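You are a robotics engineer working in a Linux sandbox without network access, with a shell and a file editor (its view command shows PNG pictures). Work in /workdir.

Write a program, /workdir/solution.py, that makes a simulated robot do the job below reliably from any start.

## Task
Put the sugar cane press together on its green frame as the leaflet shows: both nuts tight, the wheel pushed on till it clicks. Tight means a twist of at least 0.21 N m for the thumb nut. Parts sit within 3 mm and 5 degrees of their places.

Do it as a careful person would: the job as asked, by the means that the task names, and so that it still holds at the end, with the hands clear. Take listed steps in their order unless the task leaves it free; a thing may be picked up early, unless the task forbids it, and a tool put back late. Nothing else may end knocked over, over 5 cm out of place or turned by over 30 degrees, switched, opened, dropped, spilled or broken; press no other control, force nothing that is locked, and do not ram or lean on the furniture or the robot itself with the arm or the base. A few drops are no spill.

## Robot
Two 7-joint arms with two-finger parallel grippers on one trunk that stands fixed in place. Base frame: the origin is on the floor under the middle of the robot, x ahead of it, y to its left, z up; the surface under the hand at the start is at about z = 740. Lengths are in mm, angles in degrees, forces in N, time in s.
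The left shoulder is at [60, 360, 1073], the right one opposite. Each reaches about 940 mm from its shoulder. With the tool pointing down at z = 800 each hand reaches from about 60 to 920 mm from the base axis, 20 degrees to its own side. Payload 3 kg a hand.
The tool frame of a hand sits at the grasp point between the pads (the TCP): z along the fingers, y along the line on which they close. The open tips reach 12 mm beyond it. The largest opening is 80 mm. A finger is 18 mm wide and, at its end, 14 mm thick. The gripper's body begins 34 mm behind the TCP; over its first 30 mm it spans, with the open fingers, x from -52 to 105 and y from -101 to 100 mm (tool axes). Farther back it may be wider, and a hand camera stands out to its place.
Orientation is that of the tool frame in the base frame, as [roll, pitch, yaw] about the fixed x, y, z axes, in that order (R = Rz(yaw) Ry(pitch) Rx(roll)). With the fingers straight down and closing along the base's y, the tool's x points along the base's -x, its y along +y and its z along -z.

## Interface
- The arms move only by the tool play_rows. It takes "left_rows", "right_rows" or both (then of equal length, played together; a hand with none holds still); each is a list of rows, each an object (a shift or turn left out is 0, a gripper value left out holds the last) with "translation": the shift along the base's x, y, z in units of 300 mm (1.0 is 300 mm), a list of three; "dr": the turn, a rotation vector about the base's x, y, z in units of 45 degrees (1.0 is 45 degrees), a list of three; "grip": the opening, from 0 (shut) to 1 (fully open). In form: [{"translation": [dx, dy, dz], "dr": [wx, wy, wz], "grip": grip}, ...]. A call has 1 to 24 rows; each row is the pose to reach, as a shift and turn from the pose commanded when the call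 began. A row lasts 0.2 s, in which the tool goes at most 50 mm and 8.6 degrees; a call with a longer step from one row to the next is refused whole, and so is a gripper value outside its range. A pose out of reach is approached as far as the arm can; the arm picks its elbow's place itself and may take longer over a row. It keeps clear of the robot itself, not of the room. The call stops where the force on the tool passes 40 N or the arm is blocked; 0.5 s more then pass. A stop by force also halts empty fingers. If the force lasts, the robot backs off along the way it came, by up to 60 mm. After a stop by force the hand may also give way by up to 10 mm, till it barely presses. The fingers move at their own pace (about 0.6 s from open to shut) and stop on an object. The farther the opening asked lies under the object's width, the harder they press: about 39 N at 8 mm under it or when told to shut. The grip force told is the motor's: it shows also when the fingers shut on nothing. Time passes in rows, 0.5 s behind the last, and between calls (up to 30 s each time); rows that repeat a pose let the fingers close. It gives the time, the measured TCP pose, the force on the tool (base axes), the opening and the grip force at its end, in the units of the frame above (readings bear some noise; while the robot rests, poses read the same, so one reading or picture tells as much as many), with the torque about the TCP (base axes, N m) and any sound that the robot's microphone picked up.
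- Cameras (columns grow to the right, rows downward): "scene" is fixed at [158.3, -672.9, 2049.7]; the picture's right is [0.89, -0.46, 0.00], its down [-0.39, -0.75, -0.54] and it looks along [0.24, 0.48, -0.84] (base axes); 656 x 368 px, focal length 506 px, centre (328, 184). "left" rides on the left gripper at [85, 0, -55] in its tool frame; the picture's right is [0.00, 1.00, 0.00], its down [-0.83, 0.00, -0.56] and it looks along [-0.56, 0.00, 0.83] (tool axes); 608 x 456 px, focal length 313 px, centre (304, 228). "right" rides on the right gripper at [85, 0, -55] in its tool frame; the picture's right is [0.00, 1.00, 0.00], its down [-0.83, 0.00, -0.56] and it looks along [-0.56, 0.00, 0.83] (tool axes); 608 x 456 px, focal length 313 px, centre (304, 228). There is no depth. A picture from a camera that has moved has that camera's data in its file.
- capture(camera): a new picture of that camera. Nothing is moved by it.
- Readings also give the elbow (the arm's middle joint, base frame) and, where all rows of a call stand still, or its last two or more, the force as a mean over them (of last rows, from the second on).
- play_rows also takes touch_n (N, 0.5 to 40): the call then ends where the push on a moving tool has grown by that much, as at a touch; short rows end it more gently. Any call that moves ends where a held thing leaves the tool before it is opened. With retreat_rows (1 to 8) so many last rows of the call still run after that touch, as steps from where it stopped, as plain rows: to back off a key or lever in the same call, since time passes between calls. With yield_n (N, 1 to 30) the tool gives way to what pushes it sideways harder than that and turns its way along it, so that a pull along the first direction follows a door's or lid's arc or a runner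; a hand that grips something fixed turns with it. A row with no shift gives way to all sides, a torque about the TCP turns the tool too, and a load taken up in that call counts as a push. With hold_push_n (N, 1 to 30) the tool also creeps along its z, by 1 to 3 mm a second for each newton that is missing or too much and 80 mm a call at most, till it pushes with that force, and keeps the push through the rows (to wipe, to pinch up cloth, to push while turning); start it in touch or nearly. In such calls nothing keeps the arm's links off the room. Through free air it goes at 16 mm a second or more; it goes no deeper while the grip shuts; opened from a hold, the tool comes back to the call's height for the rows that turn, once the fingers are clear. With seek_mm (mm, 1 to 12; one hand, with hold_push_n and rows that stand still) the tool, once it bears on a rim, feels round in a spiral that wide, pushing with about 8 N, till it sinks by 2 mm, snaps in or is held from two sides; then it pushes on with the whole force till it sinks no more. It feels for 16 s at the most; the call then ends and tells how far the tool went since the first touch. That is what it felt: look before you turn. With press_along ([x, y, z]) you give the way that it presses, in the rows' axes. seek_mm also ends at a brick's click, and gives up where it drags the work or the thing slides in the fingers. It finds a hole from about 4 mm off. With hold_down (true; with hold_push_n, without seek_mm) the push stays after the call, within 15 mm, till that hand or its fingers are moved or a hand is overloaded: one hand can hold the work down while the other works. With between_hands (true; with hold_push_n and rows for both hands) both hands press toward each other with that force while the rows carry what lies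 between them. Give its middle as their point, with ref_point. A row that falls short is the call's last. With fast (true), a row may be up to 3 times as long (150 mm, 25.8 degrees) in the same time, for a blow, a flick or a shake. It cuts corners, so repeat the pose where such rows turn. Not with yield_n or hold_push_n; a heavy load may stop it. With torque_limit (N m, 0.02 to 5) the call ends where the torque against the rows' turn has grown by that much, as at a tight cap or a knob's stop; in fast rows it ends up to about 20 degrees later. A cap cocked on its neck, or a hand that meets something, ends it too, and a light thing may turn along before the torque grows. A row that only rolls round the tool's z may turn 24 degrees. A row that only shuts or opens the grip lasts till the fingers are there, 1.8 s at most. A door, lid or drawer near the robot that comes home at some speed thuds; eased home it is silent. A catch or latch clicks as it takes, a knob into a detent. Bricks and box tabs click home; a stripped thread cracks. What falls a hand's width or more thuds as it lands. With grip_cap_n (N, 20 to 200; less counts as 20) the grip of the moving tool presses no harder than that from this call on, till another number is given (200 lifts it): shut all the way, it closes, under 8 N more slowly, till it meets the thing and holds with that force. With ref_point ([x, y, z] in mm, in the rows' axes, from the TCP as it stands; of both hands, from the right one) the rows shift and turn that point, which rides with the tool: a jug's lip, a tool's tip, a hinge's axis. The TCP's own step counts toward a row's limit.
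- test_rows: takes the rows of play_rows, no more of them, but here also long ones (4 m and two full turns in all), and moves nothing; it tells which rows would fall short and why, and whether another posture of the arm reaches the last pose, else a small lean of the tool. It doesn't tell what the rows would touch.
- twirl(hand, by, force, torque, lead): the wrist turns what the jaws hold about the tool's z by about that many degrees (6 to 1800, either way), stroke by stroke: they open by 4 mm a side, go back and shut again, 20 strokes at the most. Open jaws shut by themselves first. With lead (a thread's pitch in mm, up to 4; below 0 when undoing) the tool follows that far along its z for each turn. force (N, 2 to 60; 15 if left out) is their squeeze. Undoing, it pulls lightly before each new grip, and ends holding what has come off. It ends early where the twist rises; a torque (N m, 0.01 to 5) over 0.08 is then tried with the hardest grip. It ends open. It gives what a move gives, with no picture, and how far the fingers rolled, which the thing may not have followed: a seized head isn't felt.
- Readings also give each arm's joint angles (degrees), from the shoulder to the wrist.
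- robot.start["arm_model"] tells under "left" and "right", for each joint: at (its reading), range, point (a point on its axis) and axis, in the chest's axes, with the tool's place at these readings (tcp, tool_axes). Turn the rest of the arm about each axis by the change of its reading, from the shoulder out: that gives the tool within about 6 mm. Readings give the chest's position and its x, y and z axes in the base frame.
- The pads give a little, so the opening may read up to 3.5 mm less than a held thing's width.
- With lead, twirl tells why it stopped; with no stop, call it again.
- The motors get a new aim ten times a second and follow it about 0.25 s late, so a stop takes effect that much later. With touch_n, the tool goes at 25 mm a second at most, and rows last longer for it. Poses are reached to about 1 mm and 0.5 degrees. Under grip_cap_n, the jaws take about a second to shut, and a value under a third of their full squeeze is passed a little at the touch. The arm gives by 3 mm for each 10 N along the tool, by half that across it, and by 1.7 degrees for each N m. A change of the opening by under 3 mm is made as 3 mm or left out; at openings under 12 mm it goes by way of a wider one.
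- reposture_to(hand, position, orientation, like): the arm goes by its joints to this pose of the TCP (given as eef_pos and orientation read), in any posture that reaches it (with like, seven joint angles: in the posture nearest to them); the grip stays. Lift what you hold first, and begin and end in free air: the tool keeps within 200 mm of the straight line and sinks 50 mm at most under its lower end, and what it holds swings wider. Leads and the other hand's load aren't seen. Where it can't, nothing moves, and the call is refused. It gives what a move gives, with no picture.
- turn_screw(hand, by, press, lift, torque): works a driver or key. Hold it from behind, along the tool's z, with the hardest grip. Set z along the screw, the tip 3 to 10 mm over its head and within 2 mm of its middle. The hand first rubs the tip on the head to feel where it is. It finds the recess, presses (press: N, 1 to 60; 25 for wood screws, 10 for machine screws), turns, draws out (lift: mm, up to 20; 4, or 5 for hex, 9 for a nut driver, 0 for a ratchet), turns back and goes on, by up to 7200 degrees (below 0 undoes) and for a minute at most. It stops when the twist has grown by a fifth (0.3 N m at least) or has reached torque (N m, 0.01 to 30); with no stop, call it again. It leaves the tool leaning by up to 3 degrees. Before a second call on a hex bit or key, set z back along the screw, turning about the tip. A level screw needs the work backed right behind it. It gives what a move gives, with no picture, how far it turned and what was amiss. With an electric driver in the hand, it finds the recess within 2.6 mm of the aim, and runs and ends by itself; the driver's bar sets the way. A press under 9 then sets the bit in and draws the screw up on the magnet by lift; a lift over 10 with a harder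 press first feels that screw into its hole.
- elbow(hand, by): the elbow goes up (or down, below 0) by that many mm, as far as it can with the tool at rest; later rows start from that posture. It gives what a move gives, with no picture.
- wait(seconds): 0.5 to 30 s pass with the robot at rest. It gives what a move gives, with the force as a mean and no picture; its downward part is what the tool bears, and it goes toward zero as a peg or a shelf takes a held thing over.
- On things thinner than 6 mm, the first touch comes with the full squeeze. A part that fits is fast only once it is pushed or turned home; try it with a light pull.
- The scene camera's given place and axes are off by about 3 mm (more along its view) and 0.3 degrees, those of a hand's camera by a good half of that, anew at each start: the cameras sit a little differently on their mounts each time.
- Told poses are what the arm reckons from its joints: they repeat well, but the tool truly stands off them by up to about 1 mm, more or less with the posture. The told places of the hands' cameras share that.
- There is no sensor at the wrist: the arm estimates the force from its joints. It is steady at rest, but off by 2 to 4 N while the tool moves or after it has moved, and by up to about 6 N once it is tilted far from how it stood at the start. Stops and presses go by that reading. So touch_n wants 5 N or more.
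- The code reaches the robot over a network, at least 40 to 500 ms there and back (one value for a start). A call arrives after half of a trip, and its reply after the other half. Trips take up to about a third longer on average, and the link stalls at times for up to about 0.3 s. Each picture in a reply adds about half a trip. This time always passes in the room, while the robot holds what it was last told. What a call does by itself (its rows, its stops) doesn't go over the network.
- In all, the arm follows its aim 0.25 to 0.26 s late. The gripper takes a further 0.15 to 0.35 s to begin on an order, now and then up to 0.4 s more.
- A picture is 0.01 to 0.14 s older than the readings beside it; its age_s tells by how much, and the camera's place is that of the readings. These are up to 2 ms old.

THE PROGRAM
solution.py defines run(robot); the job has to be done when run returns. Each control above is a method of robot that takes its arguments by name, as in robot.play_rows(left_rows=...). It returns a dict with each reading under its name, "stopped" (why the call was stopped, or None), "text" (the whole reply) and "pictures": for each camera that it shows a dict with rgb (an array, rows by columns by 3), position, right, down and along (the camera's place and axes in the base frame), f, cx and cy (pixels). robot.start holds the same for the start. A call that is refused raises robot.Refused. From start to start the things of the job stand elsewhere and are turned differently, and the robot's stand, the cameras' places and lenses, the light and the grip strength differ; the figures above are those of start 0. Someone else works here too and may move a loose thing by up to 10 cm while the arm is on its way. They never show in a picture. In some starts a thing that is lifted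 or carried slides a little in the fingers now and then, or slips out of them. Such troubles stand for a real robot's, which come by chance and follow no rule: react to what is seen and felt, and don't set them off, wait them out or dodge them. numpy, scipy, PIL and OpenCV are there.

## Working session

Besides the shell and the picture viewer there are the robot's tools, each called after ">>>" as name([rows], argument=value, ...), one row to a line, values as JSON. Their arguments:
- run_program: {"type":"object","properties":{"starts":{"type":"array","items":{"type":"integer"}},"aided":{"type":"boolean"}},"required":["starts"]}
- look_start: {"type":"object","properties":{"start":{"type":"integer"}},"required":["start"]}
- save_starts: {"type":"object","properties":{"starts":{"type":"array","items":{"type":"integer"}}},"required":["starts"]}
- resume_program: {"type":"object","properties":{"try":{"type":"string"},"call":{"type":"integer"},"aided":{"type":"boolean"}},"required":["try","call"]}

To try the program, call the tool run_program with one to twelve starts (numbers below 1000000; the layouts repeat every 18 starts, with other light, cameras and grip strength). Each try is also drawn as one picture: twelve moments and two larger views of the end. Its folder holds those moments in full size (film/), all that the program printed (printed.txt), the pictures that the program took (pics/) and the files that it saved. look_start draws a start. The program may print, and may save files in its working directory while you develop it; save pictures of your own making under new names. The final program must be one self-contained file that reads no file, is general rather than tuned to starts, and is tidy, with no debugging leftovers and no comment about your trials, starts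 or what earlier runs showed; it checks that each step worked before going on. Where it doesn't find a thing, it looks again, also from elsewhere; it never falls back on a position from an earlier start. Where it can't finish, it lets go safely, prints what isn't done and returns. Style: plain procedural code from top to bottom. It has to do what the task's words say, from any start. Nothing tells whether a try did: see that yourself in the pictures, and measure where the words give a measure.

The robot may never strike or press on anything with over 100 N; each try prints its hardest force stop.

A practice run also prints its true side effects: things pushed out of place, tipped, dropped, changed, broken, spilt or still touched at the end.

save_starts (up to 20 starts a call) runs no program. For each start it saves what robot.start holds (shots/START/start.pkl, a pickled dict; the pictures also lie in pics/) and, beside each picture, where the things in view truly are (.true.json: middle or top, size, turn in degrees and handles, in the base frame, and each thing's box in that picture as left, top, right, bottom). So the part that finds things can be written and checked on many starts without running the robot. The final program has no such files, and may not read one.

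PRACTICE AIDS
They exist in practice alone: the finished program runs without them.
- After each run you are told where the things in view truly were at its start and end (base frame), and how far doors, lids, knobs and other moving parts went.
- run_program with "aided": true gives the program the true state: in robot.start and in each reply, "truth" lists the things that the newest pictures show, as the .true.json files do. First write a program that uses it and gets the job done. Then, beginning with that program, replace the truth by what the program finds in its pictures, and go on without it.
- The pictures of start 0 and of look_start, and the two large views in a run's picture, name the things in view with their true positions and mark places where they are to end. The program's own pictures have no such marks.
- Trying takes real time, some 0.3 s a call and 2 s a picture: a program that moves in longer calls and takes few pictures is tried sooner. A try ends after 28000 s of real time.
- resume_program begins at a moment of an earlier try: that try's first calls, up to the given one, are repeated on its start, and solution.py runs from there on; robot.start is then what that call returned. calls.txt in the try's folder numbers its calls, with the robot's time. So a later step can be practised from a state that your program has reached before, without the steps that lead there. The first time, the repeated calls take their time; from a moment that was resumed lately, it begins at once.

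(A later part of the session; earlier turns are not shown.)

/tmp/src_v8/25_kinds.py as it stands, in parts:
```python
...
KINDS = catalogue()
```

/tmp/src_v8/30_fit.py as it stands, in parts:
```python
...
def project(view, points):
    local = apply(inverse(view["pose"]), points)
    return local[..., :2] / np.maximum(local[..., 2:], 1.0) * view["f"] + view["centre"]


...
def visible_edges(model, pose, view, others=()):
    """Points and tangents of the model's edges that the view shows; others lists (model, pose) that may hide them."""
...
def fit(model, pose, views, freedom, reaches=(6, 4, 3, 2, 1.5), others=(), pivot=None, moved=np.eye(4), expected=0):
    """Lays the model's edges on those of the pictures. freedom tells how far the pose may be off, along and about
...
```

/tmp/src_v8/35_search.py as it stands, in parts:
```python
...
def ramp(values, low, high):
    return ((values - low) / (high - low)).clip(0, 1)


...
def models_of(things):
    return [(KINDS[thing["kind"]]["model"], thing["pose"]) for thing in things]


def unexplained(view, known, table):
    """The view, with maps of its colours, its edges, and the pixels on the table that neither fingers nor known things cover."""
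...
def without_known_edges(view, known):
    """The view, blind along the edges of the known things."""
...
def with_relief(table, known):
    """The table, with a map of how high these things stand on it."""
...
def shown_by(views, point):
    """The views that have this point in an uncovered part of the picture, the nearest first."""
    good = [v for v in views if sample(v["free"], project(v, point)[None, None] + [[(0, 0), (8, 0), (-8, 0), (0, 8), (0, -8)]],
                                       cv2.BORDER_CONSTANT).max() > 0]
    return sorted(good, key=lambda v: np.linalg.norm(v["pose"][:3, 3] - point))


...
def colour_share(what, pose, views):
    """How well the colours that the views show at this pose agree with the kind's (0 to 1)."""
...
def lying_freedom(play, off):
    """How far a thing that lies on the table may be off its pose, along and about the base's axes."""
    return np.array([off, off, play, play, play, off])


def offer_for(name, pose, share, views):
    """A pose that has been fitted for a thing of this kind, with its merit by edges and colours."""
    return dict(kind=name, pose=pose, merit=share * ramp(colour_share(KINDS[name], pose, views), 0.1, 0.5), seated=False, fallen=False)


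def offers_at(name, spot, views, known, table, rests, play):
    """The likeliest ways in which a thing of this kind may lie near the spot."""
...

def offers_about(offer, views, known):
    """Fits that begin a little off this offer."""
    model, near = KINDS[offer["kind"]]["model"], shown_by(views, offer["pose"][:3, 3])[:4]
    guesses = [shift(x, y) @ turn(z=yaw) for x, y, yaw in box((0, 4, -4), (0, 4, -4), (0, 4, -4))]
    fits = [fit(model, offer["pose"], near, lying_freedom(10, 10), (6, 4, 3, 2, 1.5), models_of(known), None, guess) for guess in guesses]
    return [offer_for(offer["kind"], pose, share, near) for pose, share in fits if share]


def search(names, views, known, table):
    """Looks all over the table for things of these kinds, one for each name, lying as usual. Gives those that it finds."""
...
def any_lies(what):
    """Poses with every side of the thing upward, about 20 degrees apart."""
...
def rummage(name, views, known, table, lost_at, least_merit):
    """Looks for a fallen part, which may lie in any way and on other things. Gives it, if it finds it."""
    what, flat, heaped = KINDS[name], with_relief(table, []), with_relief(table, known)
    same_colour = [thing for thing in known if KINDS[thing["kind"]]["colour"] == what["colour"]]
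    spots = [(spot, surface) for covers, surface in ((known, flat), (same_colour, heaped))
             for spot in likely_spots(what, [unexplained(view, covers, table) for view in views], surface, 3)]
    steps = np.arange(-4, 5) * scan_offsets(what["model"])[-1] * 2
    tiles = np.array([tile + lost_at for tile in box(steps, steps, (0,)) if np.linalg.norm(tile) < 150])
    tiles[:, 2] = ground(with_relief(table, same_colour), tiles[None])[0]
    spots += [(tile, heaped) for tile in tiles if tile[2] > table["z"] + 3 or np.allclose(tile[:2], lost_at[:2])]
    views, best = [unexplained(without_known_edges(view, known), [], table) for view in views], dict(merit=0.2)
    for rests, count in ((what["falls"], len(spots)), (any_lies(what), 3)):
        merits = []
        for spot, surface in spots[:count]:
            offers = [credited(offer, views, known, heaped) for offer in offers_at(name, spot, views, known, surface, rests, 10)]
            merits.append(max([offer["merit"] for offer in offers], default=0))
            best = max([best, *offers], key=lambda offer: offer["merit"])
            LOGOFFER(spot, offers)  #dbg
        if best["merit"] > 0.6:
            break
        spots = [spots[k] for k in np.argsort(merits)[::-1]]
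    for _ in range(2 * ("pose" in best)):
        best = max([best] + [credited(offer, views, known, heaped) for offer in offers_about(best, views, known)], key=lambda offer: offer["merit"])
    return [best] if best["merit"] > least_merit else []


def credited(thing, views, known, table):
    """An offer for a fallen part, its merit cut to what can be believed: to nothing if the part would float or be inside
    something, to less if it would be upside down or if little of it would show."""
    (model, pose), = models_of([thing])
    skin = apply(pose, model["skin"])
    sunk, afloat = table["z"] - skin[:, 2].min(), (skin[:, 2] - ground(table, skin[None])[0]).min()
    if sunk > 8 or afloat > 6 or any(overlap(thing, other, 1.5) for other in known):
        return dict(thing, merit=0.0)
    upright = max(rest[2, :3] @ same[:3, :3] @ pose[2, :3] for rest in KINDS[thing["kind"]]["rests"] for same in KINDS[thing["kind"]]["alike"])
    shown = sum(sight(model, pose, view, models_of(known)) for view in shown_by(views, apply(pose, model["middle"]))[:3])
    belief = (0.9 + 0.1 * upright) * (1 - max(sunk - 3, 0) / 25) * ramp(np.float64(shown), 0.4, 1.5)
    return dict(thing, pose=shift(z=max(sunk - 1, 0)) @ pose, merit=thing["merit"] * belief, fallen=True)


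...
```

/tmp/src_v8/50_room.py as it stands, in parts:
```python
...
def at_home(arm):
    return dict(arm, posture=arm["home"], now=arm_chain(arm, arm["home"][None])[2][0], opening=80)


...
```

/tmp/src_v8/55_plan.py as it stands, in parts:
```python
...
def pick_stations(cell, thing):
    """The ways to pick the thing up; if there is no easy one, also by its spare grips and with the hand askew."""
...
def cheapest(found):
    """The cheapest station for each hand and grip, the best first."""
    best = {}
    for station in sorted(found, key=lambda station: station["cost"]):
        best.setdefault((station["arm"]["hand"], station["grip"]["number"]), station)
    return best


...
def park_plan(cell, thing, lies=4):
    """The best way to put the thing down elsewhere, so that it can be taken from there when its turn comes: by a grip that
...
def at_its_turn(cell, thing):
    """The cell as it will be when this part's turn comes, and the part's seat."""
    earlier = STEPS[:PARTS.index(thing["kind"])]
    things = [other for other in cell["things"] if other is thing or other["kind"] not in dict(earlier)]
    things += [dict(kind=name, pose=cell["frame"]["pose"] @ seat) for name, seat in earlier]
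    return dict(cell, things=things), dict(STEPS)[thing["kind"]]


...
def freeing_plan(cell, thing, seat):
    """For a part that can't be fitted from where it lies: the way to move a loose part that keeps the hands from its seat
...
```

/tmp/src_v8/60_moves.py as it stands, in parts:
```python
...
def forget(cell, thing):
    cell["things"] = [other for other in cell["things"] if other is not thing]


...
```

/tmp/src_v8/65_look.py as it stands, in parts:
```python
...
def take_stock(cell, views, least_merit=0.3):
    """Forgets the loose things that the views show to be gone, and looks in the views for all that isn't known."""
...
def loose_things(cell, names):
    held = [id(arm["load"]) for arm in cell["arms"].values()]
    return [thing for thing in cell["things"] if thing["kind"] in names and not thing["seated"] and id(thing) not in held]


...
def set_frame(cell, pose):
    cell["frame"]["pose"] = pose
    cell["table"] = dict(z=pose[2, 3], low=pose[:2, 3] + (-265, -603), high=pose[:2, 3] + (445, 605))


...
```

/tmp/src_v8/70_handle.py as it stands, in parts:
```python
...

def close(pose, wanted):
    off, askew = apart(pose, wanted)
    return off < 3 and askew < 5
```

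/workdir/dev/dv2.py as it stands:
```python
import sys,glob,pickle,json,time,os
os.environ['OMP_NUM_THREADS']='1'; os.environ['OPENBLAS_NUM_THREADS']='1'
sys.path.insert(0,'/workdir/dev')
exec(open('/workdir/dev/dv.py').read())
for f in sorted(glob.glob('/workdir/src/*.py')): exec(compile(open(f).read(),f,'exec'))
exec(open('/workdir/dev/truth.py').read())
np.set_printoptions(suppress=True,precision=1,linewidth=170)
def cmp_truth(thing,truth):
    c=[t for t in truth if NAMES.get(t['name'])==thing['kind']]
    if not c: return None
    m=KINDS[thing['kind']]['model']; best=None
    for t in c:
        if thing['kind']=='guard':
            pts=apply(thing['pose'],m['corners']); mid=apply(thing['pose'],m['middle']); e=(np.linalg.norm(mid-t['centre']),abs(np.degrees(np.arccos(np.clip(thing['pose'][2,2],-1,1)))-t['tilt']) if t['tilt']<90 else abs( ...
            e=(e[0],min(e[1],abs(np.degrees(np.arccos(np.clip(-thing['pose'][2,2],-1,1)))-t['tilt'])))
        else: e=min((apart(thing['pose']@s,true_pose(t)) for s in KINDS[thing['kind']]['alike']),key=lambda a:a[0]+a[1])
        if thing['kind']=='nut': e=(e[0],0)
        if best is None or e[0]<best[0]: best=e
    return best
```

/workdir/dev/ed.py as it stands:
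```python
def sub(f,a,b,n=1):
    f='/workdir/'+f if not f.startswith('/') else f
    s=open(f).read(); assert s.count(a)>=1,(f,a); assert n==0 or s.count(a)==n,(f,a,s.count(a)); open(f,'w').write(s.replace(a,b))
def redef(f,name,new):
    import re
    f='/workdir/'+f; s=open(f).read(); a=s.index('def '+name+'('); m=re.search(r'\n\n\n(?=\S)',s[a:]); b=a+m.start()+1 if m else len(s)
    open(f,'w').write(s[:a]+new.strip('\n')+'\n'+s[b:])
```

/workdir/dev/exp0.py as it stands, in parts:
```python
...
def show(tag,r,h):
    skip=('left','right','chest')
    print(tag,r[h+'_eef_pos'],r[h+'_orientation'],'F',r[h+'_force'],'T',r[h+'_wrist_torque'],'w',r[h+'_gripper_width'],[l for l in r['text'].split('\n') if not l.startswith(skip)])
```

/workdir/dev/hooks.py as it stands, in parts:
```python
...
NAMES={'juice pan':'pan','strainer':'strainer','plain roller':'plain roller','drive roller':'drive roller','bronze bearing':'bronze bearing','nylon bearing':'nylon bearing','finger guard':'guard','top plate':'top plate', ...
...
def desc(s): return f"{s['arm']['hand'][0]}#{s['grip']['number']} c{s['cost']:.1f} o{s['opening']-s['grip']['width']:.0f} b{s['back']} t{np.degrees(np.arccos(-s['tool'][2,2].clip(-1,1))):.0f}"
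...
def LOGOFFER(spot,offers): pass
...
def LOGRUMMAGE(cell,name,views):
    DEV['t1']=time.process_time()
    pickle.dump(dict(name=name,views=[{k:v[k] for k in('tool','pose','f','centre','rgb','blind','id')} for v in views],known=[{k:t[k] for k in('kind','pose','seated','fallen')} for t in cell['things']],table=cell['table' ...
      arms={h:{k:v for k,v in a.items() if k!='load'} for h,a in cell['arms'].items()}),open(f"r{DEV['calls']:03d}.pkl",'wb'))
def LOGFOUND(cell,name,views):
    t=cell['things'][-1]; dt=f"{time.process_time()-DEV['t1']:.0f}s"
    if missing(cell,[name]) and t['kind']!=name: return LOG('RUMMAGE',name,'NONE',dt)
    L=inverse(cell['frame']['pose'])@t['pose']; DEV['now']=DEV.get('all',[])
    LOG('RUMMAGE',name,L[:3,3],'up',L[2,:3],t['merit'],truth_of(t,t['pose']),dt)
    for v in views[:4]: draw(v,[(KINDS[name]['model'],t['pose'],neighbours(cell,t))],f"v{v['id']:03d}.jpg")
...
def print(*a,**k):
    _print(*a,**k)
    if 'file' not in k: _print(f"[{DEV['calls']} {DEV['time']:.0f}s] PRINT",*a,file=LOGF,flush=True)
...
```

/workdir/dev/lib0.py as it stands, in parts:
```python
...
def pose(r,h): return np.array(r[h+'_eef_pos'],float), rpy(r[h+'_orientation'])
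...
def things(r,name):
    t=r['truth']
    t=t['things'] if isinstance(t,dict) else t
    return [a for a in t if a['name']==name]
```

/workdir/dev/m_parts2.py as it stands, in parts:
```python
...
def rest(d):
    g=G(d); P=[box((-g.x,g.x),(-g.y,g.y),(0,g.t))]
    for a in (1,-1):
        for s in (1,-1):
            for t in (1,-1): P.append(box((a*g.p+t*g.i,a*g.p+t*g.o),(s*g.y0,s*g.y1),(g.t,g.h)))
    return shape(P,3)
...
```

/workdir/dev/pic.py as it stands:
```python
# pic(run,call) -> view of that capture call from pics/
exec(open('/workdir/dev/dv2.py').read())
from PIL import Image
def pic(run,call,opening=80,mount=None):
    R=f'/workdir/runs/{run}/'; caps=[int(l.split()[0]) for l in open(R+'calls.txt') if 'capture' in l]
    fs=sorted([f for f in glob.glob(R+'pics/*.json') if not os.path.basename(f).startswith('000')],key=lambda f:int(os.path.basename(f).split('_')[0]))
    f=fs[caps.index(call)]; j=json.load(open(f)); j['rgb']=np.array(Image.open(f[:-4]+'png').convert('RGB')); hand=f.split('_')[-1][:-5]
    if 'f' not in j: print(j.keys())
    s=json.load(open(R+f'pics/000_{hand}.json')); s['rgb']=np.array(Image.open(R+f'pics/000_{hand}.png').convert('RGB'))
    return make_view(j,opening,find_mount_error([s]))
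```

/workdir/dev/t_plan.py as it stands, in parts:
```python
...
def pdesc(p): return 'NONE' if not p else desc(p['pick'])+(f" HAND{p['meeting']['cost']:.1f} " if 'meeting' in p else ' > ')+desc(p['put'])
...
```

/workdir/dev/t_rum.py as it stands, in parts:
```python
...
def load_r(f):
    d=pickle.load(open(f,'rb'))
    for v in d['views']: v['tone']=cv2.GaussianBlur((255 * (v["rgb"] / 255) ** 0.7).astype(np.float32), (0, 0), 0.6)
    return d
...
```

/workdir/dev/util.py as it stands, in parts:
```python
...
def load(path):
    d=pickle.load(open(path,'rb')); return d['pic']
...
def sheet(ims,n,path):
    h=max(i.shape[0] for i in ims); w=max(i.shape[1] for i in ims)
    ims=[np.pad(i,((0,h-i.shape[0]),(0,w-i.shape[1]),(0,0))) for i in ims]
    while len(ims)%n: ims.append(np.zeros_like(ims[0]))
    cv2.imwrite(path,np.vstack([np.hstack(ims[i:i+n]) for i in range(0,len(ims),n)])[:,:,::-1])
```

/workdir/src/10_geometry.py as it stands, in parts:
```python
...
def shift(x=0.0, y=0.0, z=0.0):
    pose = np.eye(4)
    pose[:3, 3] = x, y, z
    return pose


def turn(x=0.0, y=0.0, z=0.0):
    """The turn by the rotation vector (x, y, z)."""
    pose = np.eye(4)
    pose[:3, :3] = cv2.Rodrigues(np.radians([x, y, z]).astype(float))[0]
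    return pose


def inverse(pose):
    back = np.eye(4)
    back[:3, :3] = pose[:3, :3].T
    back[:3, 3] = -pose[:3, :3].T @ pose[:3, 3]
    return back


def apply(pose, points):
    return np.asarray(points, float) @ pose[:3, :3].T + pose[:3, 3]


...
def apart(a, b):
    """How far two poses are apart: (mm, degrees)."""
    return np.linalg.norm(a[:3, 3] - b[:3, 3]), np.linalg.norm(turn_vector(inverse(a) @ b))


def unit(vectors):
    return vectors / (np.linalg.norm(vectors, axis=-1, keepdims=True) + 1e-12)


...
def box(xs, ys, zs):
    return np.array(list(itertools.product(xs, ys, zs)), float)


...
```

View /tmp/a.png

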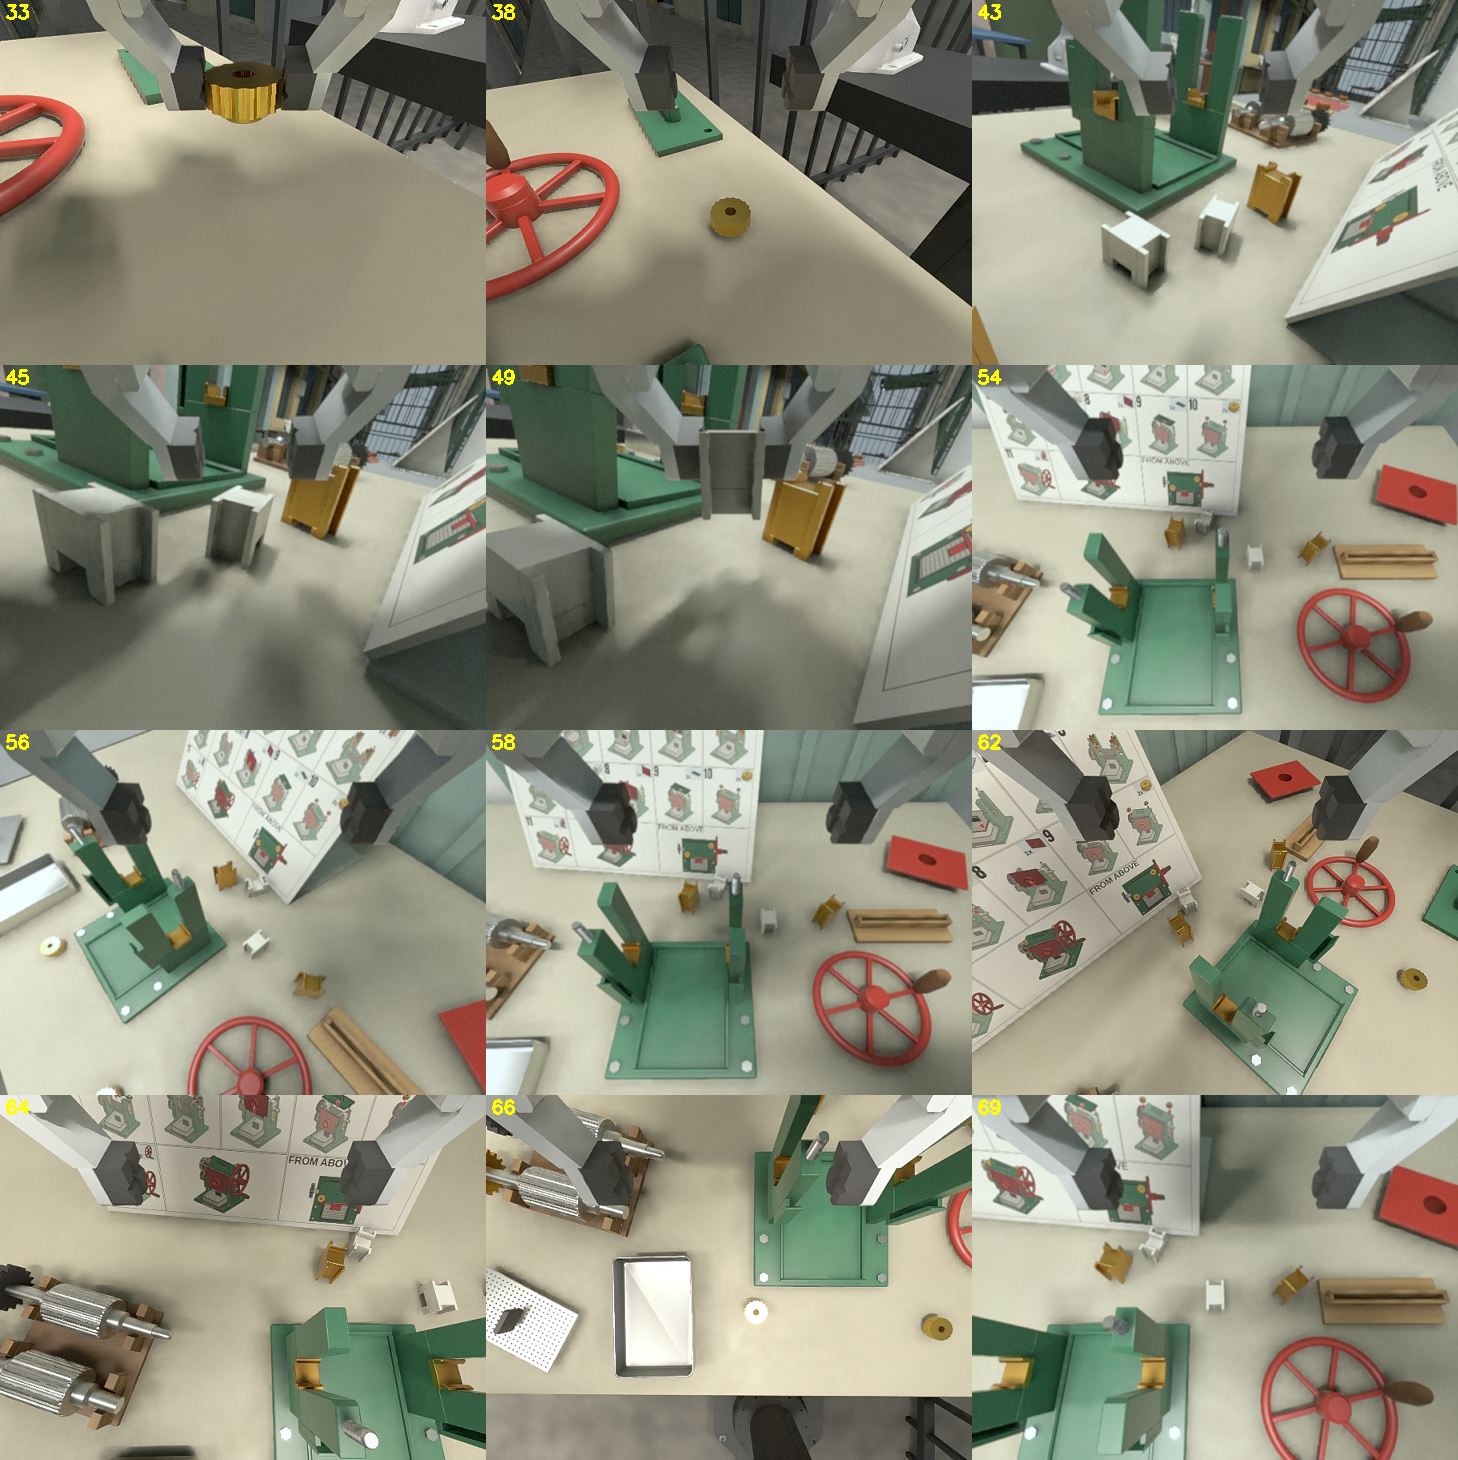

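```bash
cd /workdir && cat > dev/t_147.py <<'E'
exec(open('/workdir/dev/pic.py').read())
exec('def desc'+open('/workdir/dev/t_plan.py').read().split('def desc')[1].split('_low=')[0])
run='033_start147'
LOGFIT=lambda *a:None; LOGRUMMAGE=LOGFOUND=LOGOFFER=lambda *a:None
if not os.path.exists('/tmp/c147.pkl'):
    d=pickle.load(open(sorted(glob.glob('/workdir/runs/034_start147/r*.pkl'))[0],'rb'))
    cell=dict(arms={h:dict(a,load=None) for h,a in d['arms'].items()},things=[],fallen=set(),keep_free=[],table=dict(z=740.,low=(200,-520),high=(900,520)))
    views=[pic(run,k) for k in (3,5,7,10,12)]
    found=search(['frame'],views[:1],[],dict(cell['table'],low=(200,-350),high=(900,350)))
    cell['frame']=dict(found[0],seated=True); cell.update(things=[cell['frame']],lost=dict(cell['frame'],kind=None)); set_frame(cell,found[0]['pose'])
    set_frame(cell,fit(KINDS['frame']['model'],found[0]['pose'],views,np.array([8,8,8,.1,.1,3]))[0]); take_stock(cell,views)
    pickle.dump(cell,open('/tmp/c147.pkl','wb'))
cell=pickle.load(open('/tmp/c147.pkl','rb'))
for a in cell['arms'].values(): a.update(at_home(a))
if __name__=='__main__':
    t=min(loose_things(cell,['nylon bearing']),key=lambda t:np.linalg.norm(t['pose'][:2,3]-(778,-21))); forget(cell,t); cell['fallen'].add('nylon bearing')
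    v=[pic(run,k) for k in (54,56,58,62)]; v2=[pic(run,k) for k in (64,66,69,71)]
    for lost in ((778,-21,775),(800,-21,880)):
        cell['lost']=dict(t,pose=shift(*lost))
        for views,m in ((v,.5),(v+v2,.3)):
            c=dict(cell,things=list(cell['things'])); t0=time.time(); take_stock(c,views,m)
            for n in loose_things(c,['nylon bearing']):
                if n['fallen']: print(lost,len(views),n['pose'][:3,3],n['pose'][2,:3],round(float(n['merit']),2),f'{time.time()-t0:.0f}s'); pickle.dump(c,open('/tmp/c147b.pkl','wb'))
E
python dev/t_147.py
```

```text
(778, -21, 775) 8 [839.1  -5.4 751.8] [ 0.6 -0.1  0.8] 0.44 61s
(800, -21, 880) 4 [862.8  23.3 770. ] [0.8 0.5 0.2] 0.54 61s
(800, -21, 880) 8 [877.7  44.6 831.3] [0.8 0.4 0.5] 0.57 66s
```

```bash
cd /workdir && python - <<'E'
exec(open('dev/ed.py').read())
sub('src/35_search.py','''    """Looks for a fallen part, which may lie in any way and on other things. Gives it, if it finds it."""
    what, flat, heaped = KINDS[name], with_relief(table, []), with_relief(table, known)
    same_colour = [thing for thing in known if KINDS[thing["kind"]]["colour"] == what["colour"]]
    spots = [(spot, surface) for covers, surface in ((known, flat), (same_colour, heaped))
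''','''    """Looks for a fallen part, which may lie in any way and on other things, though not on the steep leaflet. Gives it, if it finds it."""
    leaflet, supports = ([thing for thing in known if (thing["kind"] == "leaflet") == steep] for steep in (True, False))
    what, flat, heaped = KINDS[name], with_relief(table, []), with_relief(table, supports)
    same_colour = [thing for thing in supports if KINDS[thing["kind"]]["colour"] == what["colour"]]
    spots = [(spot, surface) for covers, surface in ((known, flat), (same_colour + leaflet, heaped))
''')
E
python dev/t_147.py
```

```text
(778, -21, 775) 8 [839.1  -5.4 751.8] [ 0.6 -0.1  0.8] 0.44 49s
(800, -21, 880) 8 [839.1  -5.4 751.8] [ 0.6 -0.1  0.8] 0.44 47s
```

```bash
cd /workdir && cat > /tmp/t.py <<'E'
__name__='x'
exec(open('/workdir/dev/t_147.py').read())
from util import sheet
c=pickle.load(open('/tmp/c147b.pkl','rb')); n=[t for t in c['things'] if t['fallen']][0]; known=[t for t in c['things'] if t is not n]
ks=(54,56,62,64,69,251,263,274); views=[pic(run,k,80 if k not in(251,263) else 40) for k in ks]
L=[t for t in known if t['kind']=='leaflet'][0]; print('leaflet',L['pose'][:3].round(2),'frame',c['frame']['pose'][:3,3])
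m=KINDS['nylon bearing']['model']
best=max((fit(m,shift(x,y,739)@turn(z=a)@KINDS['nylon bearing']['falls'][3],views,lying_freedom(10,10),(12,8,6,4,3,2,1.5),models_of(known)) for x in (815,825,835) for y in (-12,0) for a in range(0,180,20)),key=lambda e:e[1])
print(best[0][:3].round(2),best[1],apply(best[0],m['middle'])); pickle.dump(best[0],open('/tmp/true147.pkl','wb'))
print('in leaflet axes',apply(inverse(L['pose'])@best[0],m['corners'])[:,0].max())
ims=[]
for T in (n['pose'],best[0]):
  for v in views:
    u,w=project(v,apply(best[0],m['middle'])).astype(int); r=45 if v is not views[6] else 90; S=180/r/2*2/2*2
    im=cv2.warpAffine((255*(v['rgb']/255.)**.7).astype(np.uint8),np.array([[S,0,-(u-r)*S],[0,S,-(w-r)*S]],float),(int(2*r*S),int(2*r*S)),flags=cv2.INTER_CUBIC)
    for p in (project(v,apply(T,visible_edges(m,T,v,models_of(known))[0]))-(u-r,w-r))*S: cv2.circle(im,tuple(p.round().astype(int)),1,(255,0,255),-1)
    ims.append(im[::-1,::-1])
sheet(ims,4,'/tmp/a.png')
vs=[unexplained(without_known_edges(v,known),[],c['table']) for v in views[:5]]; heaped=with_relief(c['table'],[t for t in known if t is not L])
for T in (n['pose'],best[0]):
    near=shown_by(vs,T[:3,3])[:4]; p,s=fit(m,T,near,lying_freedom(10,10),(3,2,1.5),models_of(known)); o=offer_for('nylon bearing',p,s,near); print(s,colour_share(KINDS['nylon bearing'],p,near),o['merit'],credited(o,vs,known,heaped)['merit'])
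E
python /tmp/t.py
```

```text
leaflet [[  1.    0.1  -0.  962.4]
 [ -0.1   1.   -0.  143.1]
 [  0.    0.    1.  740.2]] frame [663.5  39.1 740.2]
[[ -0.9   0.4   0.  826.8]
 [  0.4   0.9   0.    2.3]
 [ -0.    0.   -1.  766.8]] 0.5348445278505976 [827.3   2.4 752.3]
in leaflet axes -99.87502727899499
0.4231942811129784 0.79882187 0.4231942811129784 0.4137998069749001
0.5657396808330222 0.6070518 0.5657396808330222 0.4526005046144861
```

View /tmp/a.png

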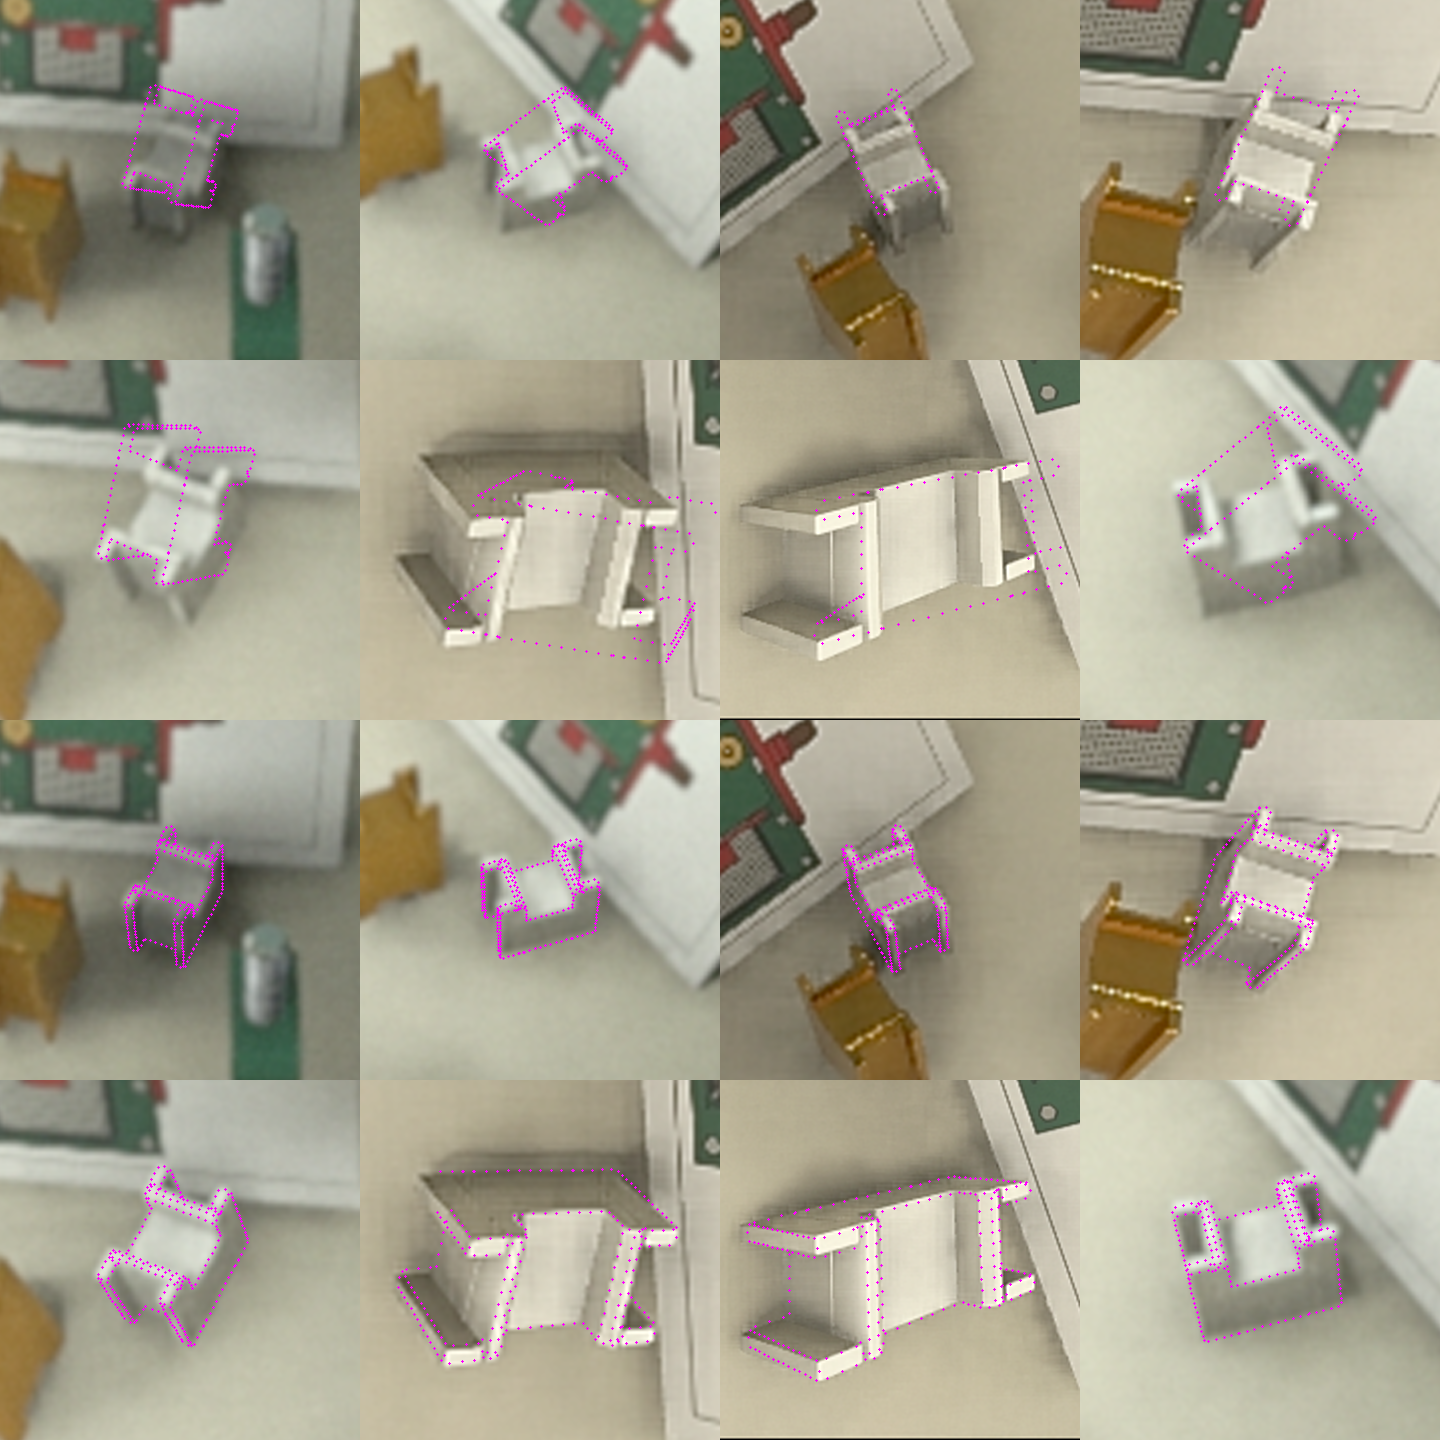

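```bash
cd /workdir && ls dev; cat dev/t_rum*.py | head -70; ls runs/*/r[0-9]*.pkl | awk -F/ '{print $2}' | uniq -c | awk '{printf "%s:%s ",$2,$1}'; cat dev/truth.py
```

```text
build.py
cs.py
drop.py
dv.py
dv2.py
e1.py
e2.py
e3.py
e4.py
e5.py
ed.py
exp0.py
flip.py
frame.pkl
hooks.py
known0.pkl
known1.pkl
known10.pkl
known11.pkl
known12.pkl
known13.pkl
known14.pkl
known15.pkl
known16.pkl
known17.pkl
known2.pkl
known3.pkl
known4.pkl
known5.pkl
known6.pkl
known7.pkl
known8.pkl
known9.pkl
lg.sh
lib0.py
m_fing.py
m_frame.py
m_parts.py
m_parts2.py
pic.py
rs.py
sh.py
sm.sh
stop1.py
t1.py
t2.py
t3.py
t_147.py
t_cal.py
t_dbg.py
t_dbg2.py
t_dbg3.py
t_fall.py
t_gap.py
t_hold.py
t_ik.py
t_low.py
t_mc.py
t_plan.py
t_rail.py
t_route.py
t_rum.py
t_search.py
t_see.py
t_seq.py
t_slips.py
t_st.py
t_survey.py
truth.py
util.py
v_arm.py
v_hand.py
v_miss.py
v_miss2.py
v_miss3.py
why.py
exec(open('/workdir/dev/dv2.py').read())
def LOGOFFER(spot,offers): pass
def load_r(f):
    d=pickle.load(open(f,'rb'))
    for v in d['views']: v['tone']=cv2.GaussianBlur((255 * (v["rgb"] / 255) ** 0.7).astype(np.float32), (0, 0), 0.6)
    return d
if __name__=='__main__':
  for f in sys.argv[1:]:
    d=load_r(f); t0=time.time(); r=rummage(d['name'],d['views'],d['known'],d['table'],d['lost_at'],.3)
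    tr=[(np.round(t['centre']).tolist(),t['tilt']) for t in d['truth'] if NAMES.get(t['name'])==d['name']]
    print(f[5:],d['name'],len(d['views']),[(apply(t['pose'],KINDS[d['name']]['model']['middle']).round(),t['pose'][2,:3],round(t['merit'],2)) for t in r],'true',tr,f'{time.time()-t0:.0f}s',flush=True)
019_start40:2 020_start37:1 020_start38:2 020_start39:1 020_start41:1 021_start50:1 021_start51:5 022_start41:1 023_start51:1 023_start56:3 023_start70:1 023_start71:1 024_start56:4 024_start70:5 024_start71:4 024_start72:1 026_start71:1 026_start83:1 026_start84:1 027_start91:1 027_start96:2 027_start97:1 028_start104:3 028_start109:2 028_start112:10 028_start113:7 028_start115:5 028_start119:2 029_start121:1 029_start122:1 031_start127:6 034_start147:8 034_start149:4 NAMES={'juice pan':'pan','strainer':'strainer','plain roller':'plain roller','drive roller':'drive roller','bronze bearing':'bronze bearing','nylon bearing':'nylon bearing','finger guard':'guard','top plate':'top plate','thumb nut':'nut','hand wheel':'wheel','roller rest':'rest','guard stand':'stand','leaflet':'leaflet'}
def true_pose(t):
    n=NAMES[t['name']]; x,y,z=t['centre']; a=t['yaw']; z0=t['foot_top_z'][0]
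    if n=='wheel': return shift(x,y,z0)@turn(z=a)@shift(-2.5)
    if n=='plain roller': return shift(x,y,z)@turn(z=a+90)@shift(y=-16)
    if n=='drive roller': return shift(x,y,z)@turn(z=a+90)@shift(y=-3)
    if n=='guard': return shift(x,y,z+11)@turn(z=a+90)@turn(y=-90)
    return shift(x,y,z0)@turn(z=a+90)
def load_survey(i):
    import glob,pickle
    return pickle.load(open(glob.glob(f'/workdir/runs/00[789]_start{i+18}/survey.pkl')[0],'rb'))
```

```bash
cd /workdir && cp src/35_search.py /tmp/35_base.py && python - <<'E'
exec(open('dev/ed.py').read())
sub('src/35_search.py','''    views, best = [unexplained(without_known_edges(view, known), [], table) for view in views], dict(merit=0.2)
    for rests, count in ((what["falls"], len(spots)), (any_lies(what), 3)):
        merits = []
        for spot, surface in spots[:count]:
            offers = [credited(offer, views, known, heaped) for offer in offers_at(name, spot, views, known, surface, rests, 10)]
            merits.append(max([offer["merit"] for offer in offers], default=0))
            best = max([best, *offers], key=lambda offer: offer["merit"])
            LOGOFFER(spot, offers)  #dbg
        if best["merit"] > 0.6:
            break
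        spots = [spots[k] for k in np.argsort(merits)[::-1]]
    for _ in range(2 * ("pose" in best)):
        best = max([best] + [credited(offer, views, known, heaped) for offer in offers_about(best, views, known)], key=lambda offer: offer["merit"])
    return [best] if best["merit"] > least_merit else []
''','''    views, best = [unexplained(without_known_edges(view, known), [], table) for view in views], []
    for rests, count in ((what["falls"], len(spots)), (any_lies(what), 3)):
        merits = []
        for spot, surface in spots[:count]:
            offers = [credited(offer, views, known, heaped) for offer in offers_at(name, spot, views, known, surface, rests, 10)]
            merits.append(max([offer["merit"] for offer in offers], default=0))
            best += offers
        if max(merits) > 0.6:
            break
        spots = [spots[k] for k in np.argsort(merits)[::-1]]
    for count, offs in ((12, (0,)), (2, (0, 4, -4)), (1, (0, 4, -4))):
        best = [credited(other, views, known, heaped) for offer in leading(best, count) for other in offers_about(offer, views, known, offs)]
    return [offer for offer in leading(best, 1) if offer["merit"] > least_merit]


def leading(offers, count):
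    """The best offers that are worth a closer look and differ from one another."""
    kept = []
    for offer in sorted(offers, key=lambda offer: -offer["merit"]):
        if offer["merit"] > 0.2 and len(kept) < count and not any(close(offer["pose"] @ same, other["pose"])
                                                                  for other in kept for same in KINDS[offer["kind"]]["alike"]):
            kept.append(offer)
    return kept
''')
redef('src/35_search.py','offers_about','''
def offers_about(offer, views, known, offs):
    """Fits to more views, which begin so many mm and degrees off this offer."""
    model, near = KINDS[offer["kind"]]["model"], shown_by(views, offer["pose"][:3, 3])[:5]
    guesses = [shift(x, y) @ turn(z=yaw) for x, y, yaw in box(offs, offs, offs)]
    reaches = (6, 4, 3, 2, 1.5) if len(offs) > 1 else (3, 2, 1.5)
    fits = [fit(model, offer["pose"], near, lying_freedom(10, 10), reaches, models_of(known), None, guess) for guess in guesses]
    return [offer_for(offer["kind"], pose, share, near) for pose, share in fits if share] + [offer] * (len(offs) > 1)
''')
sub('src/35_search.py','''    something, to less if it would be upside down or if little of it would show."""''','''    something, to less if it would lie otherwise than usual, above all askew, or if little of it would show."""''')
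sub('src/35_search.py','''    upright = max(rest[2, :3] @ same[:3, :3] @ pose[2, :3] for rest in KINDS[thing["kind"]]["rests"] for same in KINDS[thing["kind"]]["alike"])
''','''    usual, steady = (ramp(max(lie[2, :3] @ same[:3, :3] @ pose[2, :3] for lie in what[lies] for same in what["alike"]), 0.94, 0.985)
                     for lies in ("rests", "falls"))
''')
sub('src/35_search.py','''    (model, pose), = models_of([thing])
    skin = apply(pose, model["skin"])
    sunk''','''    what, pose = KINDS[thing["kind"]], thing["pose"]
    model = what["model"]
    skin = apply(pose, model["skin"])
    sunk''')
sub('src/35_search.py','belief = (0.9 + 0.1 * upright) *','belief = (0.85 + 0.08 * steady + 0.07 * usual) *')
sub('src/35_search.py','''    return dict(thing, pose=shift(z=max(sunk - 1, 0)) @ pose, merit=thing["merit"] * belief, fallen=True)''','''    return dict(thing, pose=shift(z=max(sunk - 1, 0)) @ pose, merit=thing["merit"] * belief, fallen=True)''')
E
grep -n "def fit" -A45 src/30_fit.py | sed -n 1,60p
```

```text
80:def fit(model, pose, views, freedom, reaches=(6, 4, 3, 2, 1.5), others=(), pivot=None, moved=np.eye(4), expected=0):
81-    """Lays the model's edges on those of the pictures. freedom tells how far the pose may be off, along and about
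82-    the pivot's axes (if none is given: the base's, at the model's middle); moved is a first guess of that.
83-    Gives the pose and the share of edge points that found an edge, out of at least as many as were expected to show."""
84-    pivot = shift(*apply(pose, model["middle"])) if pivot is None else pivot
85-    local, stiffness, share = inverse(pivot) @ pose, 1 / np.maximum(freedom, 1e-4) ** 2, 0.0
86-    pose = pivot @ moved @ local
87-    for reach in reaches:
88-        rates, offsets, strengths = [], [], []
89-        for view in views:
90-            points, tangents = visible_edges(model, pose, view, others)
91-            if len(points):
92-                normals, offset, strength = match_edges(view, pose, points, tangents, reach)
93-                rates.append(pixel_rates(view, pivot @ moved, apply(local, points), normals))
94-                offsets.append(offset)
95-                strengths.append(strength)
96-        if sum(map(len, offsets)) < 12:
97-            return pose, 0.0
98-        rates, offsets, strengths = np.vstack(rates), np.hstack(offsets), np.hstack(strengths)
99-        gone, step = np.r_[moved[:3, 3], turn_vector(moved)], np.zeros(6)
100-        for width in (1.0, 0.6, 0.4, 0.3, 0.3):
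101-            weights = strengths / (1 + ((offsets - rates @ step) / (width * reach)) ** 2) ** 2 / 2
102-            step = np.linalg.solve(rates.T * weights @ rates + np.diag(stiffness), rates.T * weights @ offsets - stiffness * gone)
103-        moved = moved @ shift(*step[:3]) @ turn(*step[3:])
104-        pose = pivot @ moved @ local
105-        share = np.sum(strengths * np.exp(-(offsets - rates @ step) ** 2)) / max(len(offsets), expected)
106-    return pose, share
```

```bash
cd /workdir && python - <<'E'
exec(open('dev/ed.py').read())
redef('src/35_search.py','offers_about','''
def offers_about(offer, views, known, off):
    """Fits to more views, which begin at this offer and so many mm and degrees off it."""
    model, near = KINDS[offer["kind"]]["model"], shown_by(views, offer["pose"][:3, 3])[:5]
    guesses = [shift(x, y) @ turn(z=yaw) for x, y, yaw in box(*[np.unique((-off, 0, off))] * 3)]
    reaches = (6, 4, 3, 2, 1.5) if off else (3, 2, 1.5)
    fits = [fit(model, offer["pose"], near, lying_freedom(10, 10), reaches, models_of(known), None, guess) for guess in guesses]
    return [offer_for(offer["kind"], pose, share, near) for pose, share in fits if share]
''')
sub('src/35_search.py','''    for count, offs in ((12, (0,)), (2, (0, 4, -4)), (1, (0, 4, -4))):
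        best = [credited(other, views, known, heaped) for offer in leading(best, count) for other in offers_about(offer, views, known, offs)]
''','''    best = [credited(other, views, known, heaped) for offer in leading(best, 12) for other in offers_about(offer, views, known, 0)]
    for count in (2, 1):
        best += [credited(other, views, known, heaped) for offer in leading(best, count) for other in offers_about(offer, views, known, 4)]
''')
s=open('src/70_handle.py').read(); a=s.index('\n\ndef close(pose, wanted)'); open('src/70_handle.py','w').write(s[:a].rstrip('\n')+'\n')
sub('src/10_geometry.py','''def unit(vectors):''','''def close(pose, wanted):
    off, askew = apart(pose, wanted)
    return off < 3 and askew < 5


def unit(vectors):''')
E
cat > dev/t_rum2.py <<'E'
# python dev/t_rum2.py [base.py|-] files -> errors of the search for fallen parts
__name__='x'
exec(open('/workdir/dev/t_rum.py').read())
if sys.argv[1]!='-': exec(open(sys.argv[1]).read())
for f in sys.argv[2:]:
    d=load_r(f); t0=time.time()
    tr=[t for t in d['truth'] if NAMES.get(t['name'])==d['name']]
    if not tr: continue
    r=rummage(d['name'],d['views'],d['known'],d['table'],d['lost_at'],.3); o='NONE'
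    if r:
        t=r[0]; mid=apply(t['pose'],KINDS[d['name']]['model']['middle']); T=min(tr,key=lambda q:np.linalg.norm(mid-q['centre']))
        tl=min((abs(np.degrees(np.arccos((t['pose']@s)[2,2].clip(-1,1)))-T['tilt']) for s in KINDS[d['name']]['alike']))
        o=f"{np.linalg.norm(mid-T['centre']):.0f}mm {tl:.0f}/{T['tilt']} m{t['merit']:.2f}"
    print(f[5:].replace('_start','_').replace('.pkl',''),d['name'][:5],len(d['views']),'|',o,f'{time.time()-t0:.0f}s',flush=True)
E
F=$(ls runs/*/r[0-9]*.pkl | grep -v "031_start127/r\(2\|19\)"); (python dev/t_rum2.py /tmp/35_base.py $F > /tmp/rum_base.txt 2>&1 &) ; python dev/t_147.py; (python dev/t_rum2.py - $F > /tmp/rum_new.txt 2>&1 &); sleep 5
```

```text
(778, -21, 775) 8 [837.5  -2.1 762.3] [-1.   0.1 -0. ] 0.41 52s
(800, -21, 880) 8 [837.5  -2.1 762.3] [-1.   0.1 -0. ] 0.41 55s
```

```bash
cd /workdir && pkill -f "t_rum2.py - "; python - <<'E'
exec(open('dev/ed.py').read())
sub('src/35_search.py','unexplained(without_known_edges(view, known), [], table) for view in views], []','unexplained(without_known_edges(view, known), leaflet, table) for view in views], []')
E
python dev/t_147.py; cat /tmp/rum_base.txt | wc -l
```

```text
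(778, -21, 775) 8 [826.2   2.2 739.6] [-0. -0.  1.] 0.52 53s
(800, -21, 880) 8 [826.2   2.2 739.6] [-0. -0.  1.] 0.52 55s
16
```

```bash
cd /workdir && F=$(ls runs/*/r[0-9]*.pkl | grep -v "031_start127/r\(2\|19\)"); (python dev/t_rum2.py - $F > /tmp/rum_new.txt 2>&1 &); cat > /tmp/t2.py <<'E'
__name__='x'
exec(open('/workdir/dev/t_147.py').read())
c=pickle.load(open('/tmp/c147b.pkl','rb')); n=[t for t in c['things'] if t['fallen']][0]; T=pickle.load(open('/tmp/true147.pkl','rb'))
T=shift(z=740.2-apply(T,KINDS['nylon bearing']['model']['corners'])[:,2].min())@T
for a in c['arms'].values(): a.update(at_home(a))
for nm,P in (('upright',n['pose']),('over',T)):
    n['pose']=P; t0=time.time()
    later,seat=at_its_turn(c,n)
    for o in later['things']: o.setdefault('seated',True); o.setdefault('fallen',False)
    for tag,cc in (('now',c),('later',later)):
        print(nm,tag,'picks',[desc(s) for s in list(cheapest(pick_stations(cc,n)).values())[:5]],'park',pdesc(park_plan(cc,n)),f'{time.time()-t0:.0f}s',flush=True)
    print('free',pdesc(freeing_plan(later,n,seat)))
E
python /tmp/t2.py
```

```text
upright now picks [] park NONE 21s
upright later picks [] park NONE 44s
free NONE
over now picks [] park NONE 14s
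over later picks [] park NONE 28s
free NONE
```

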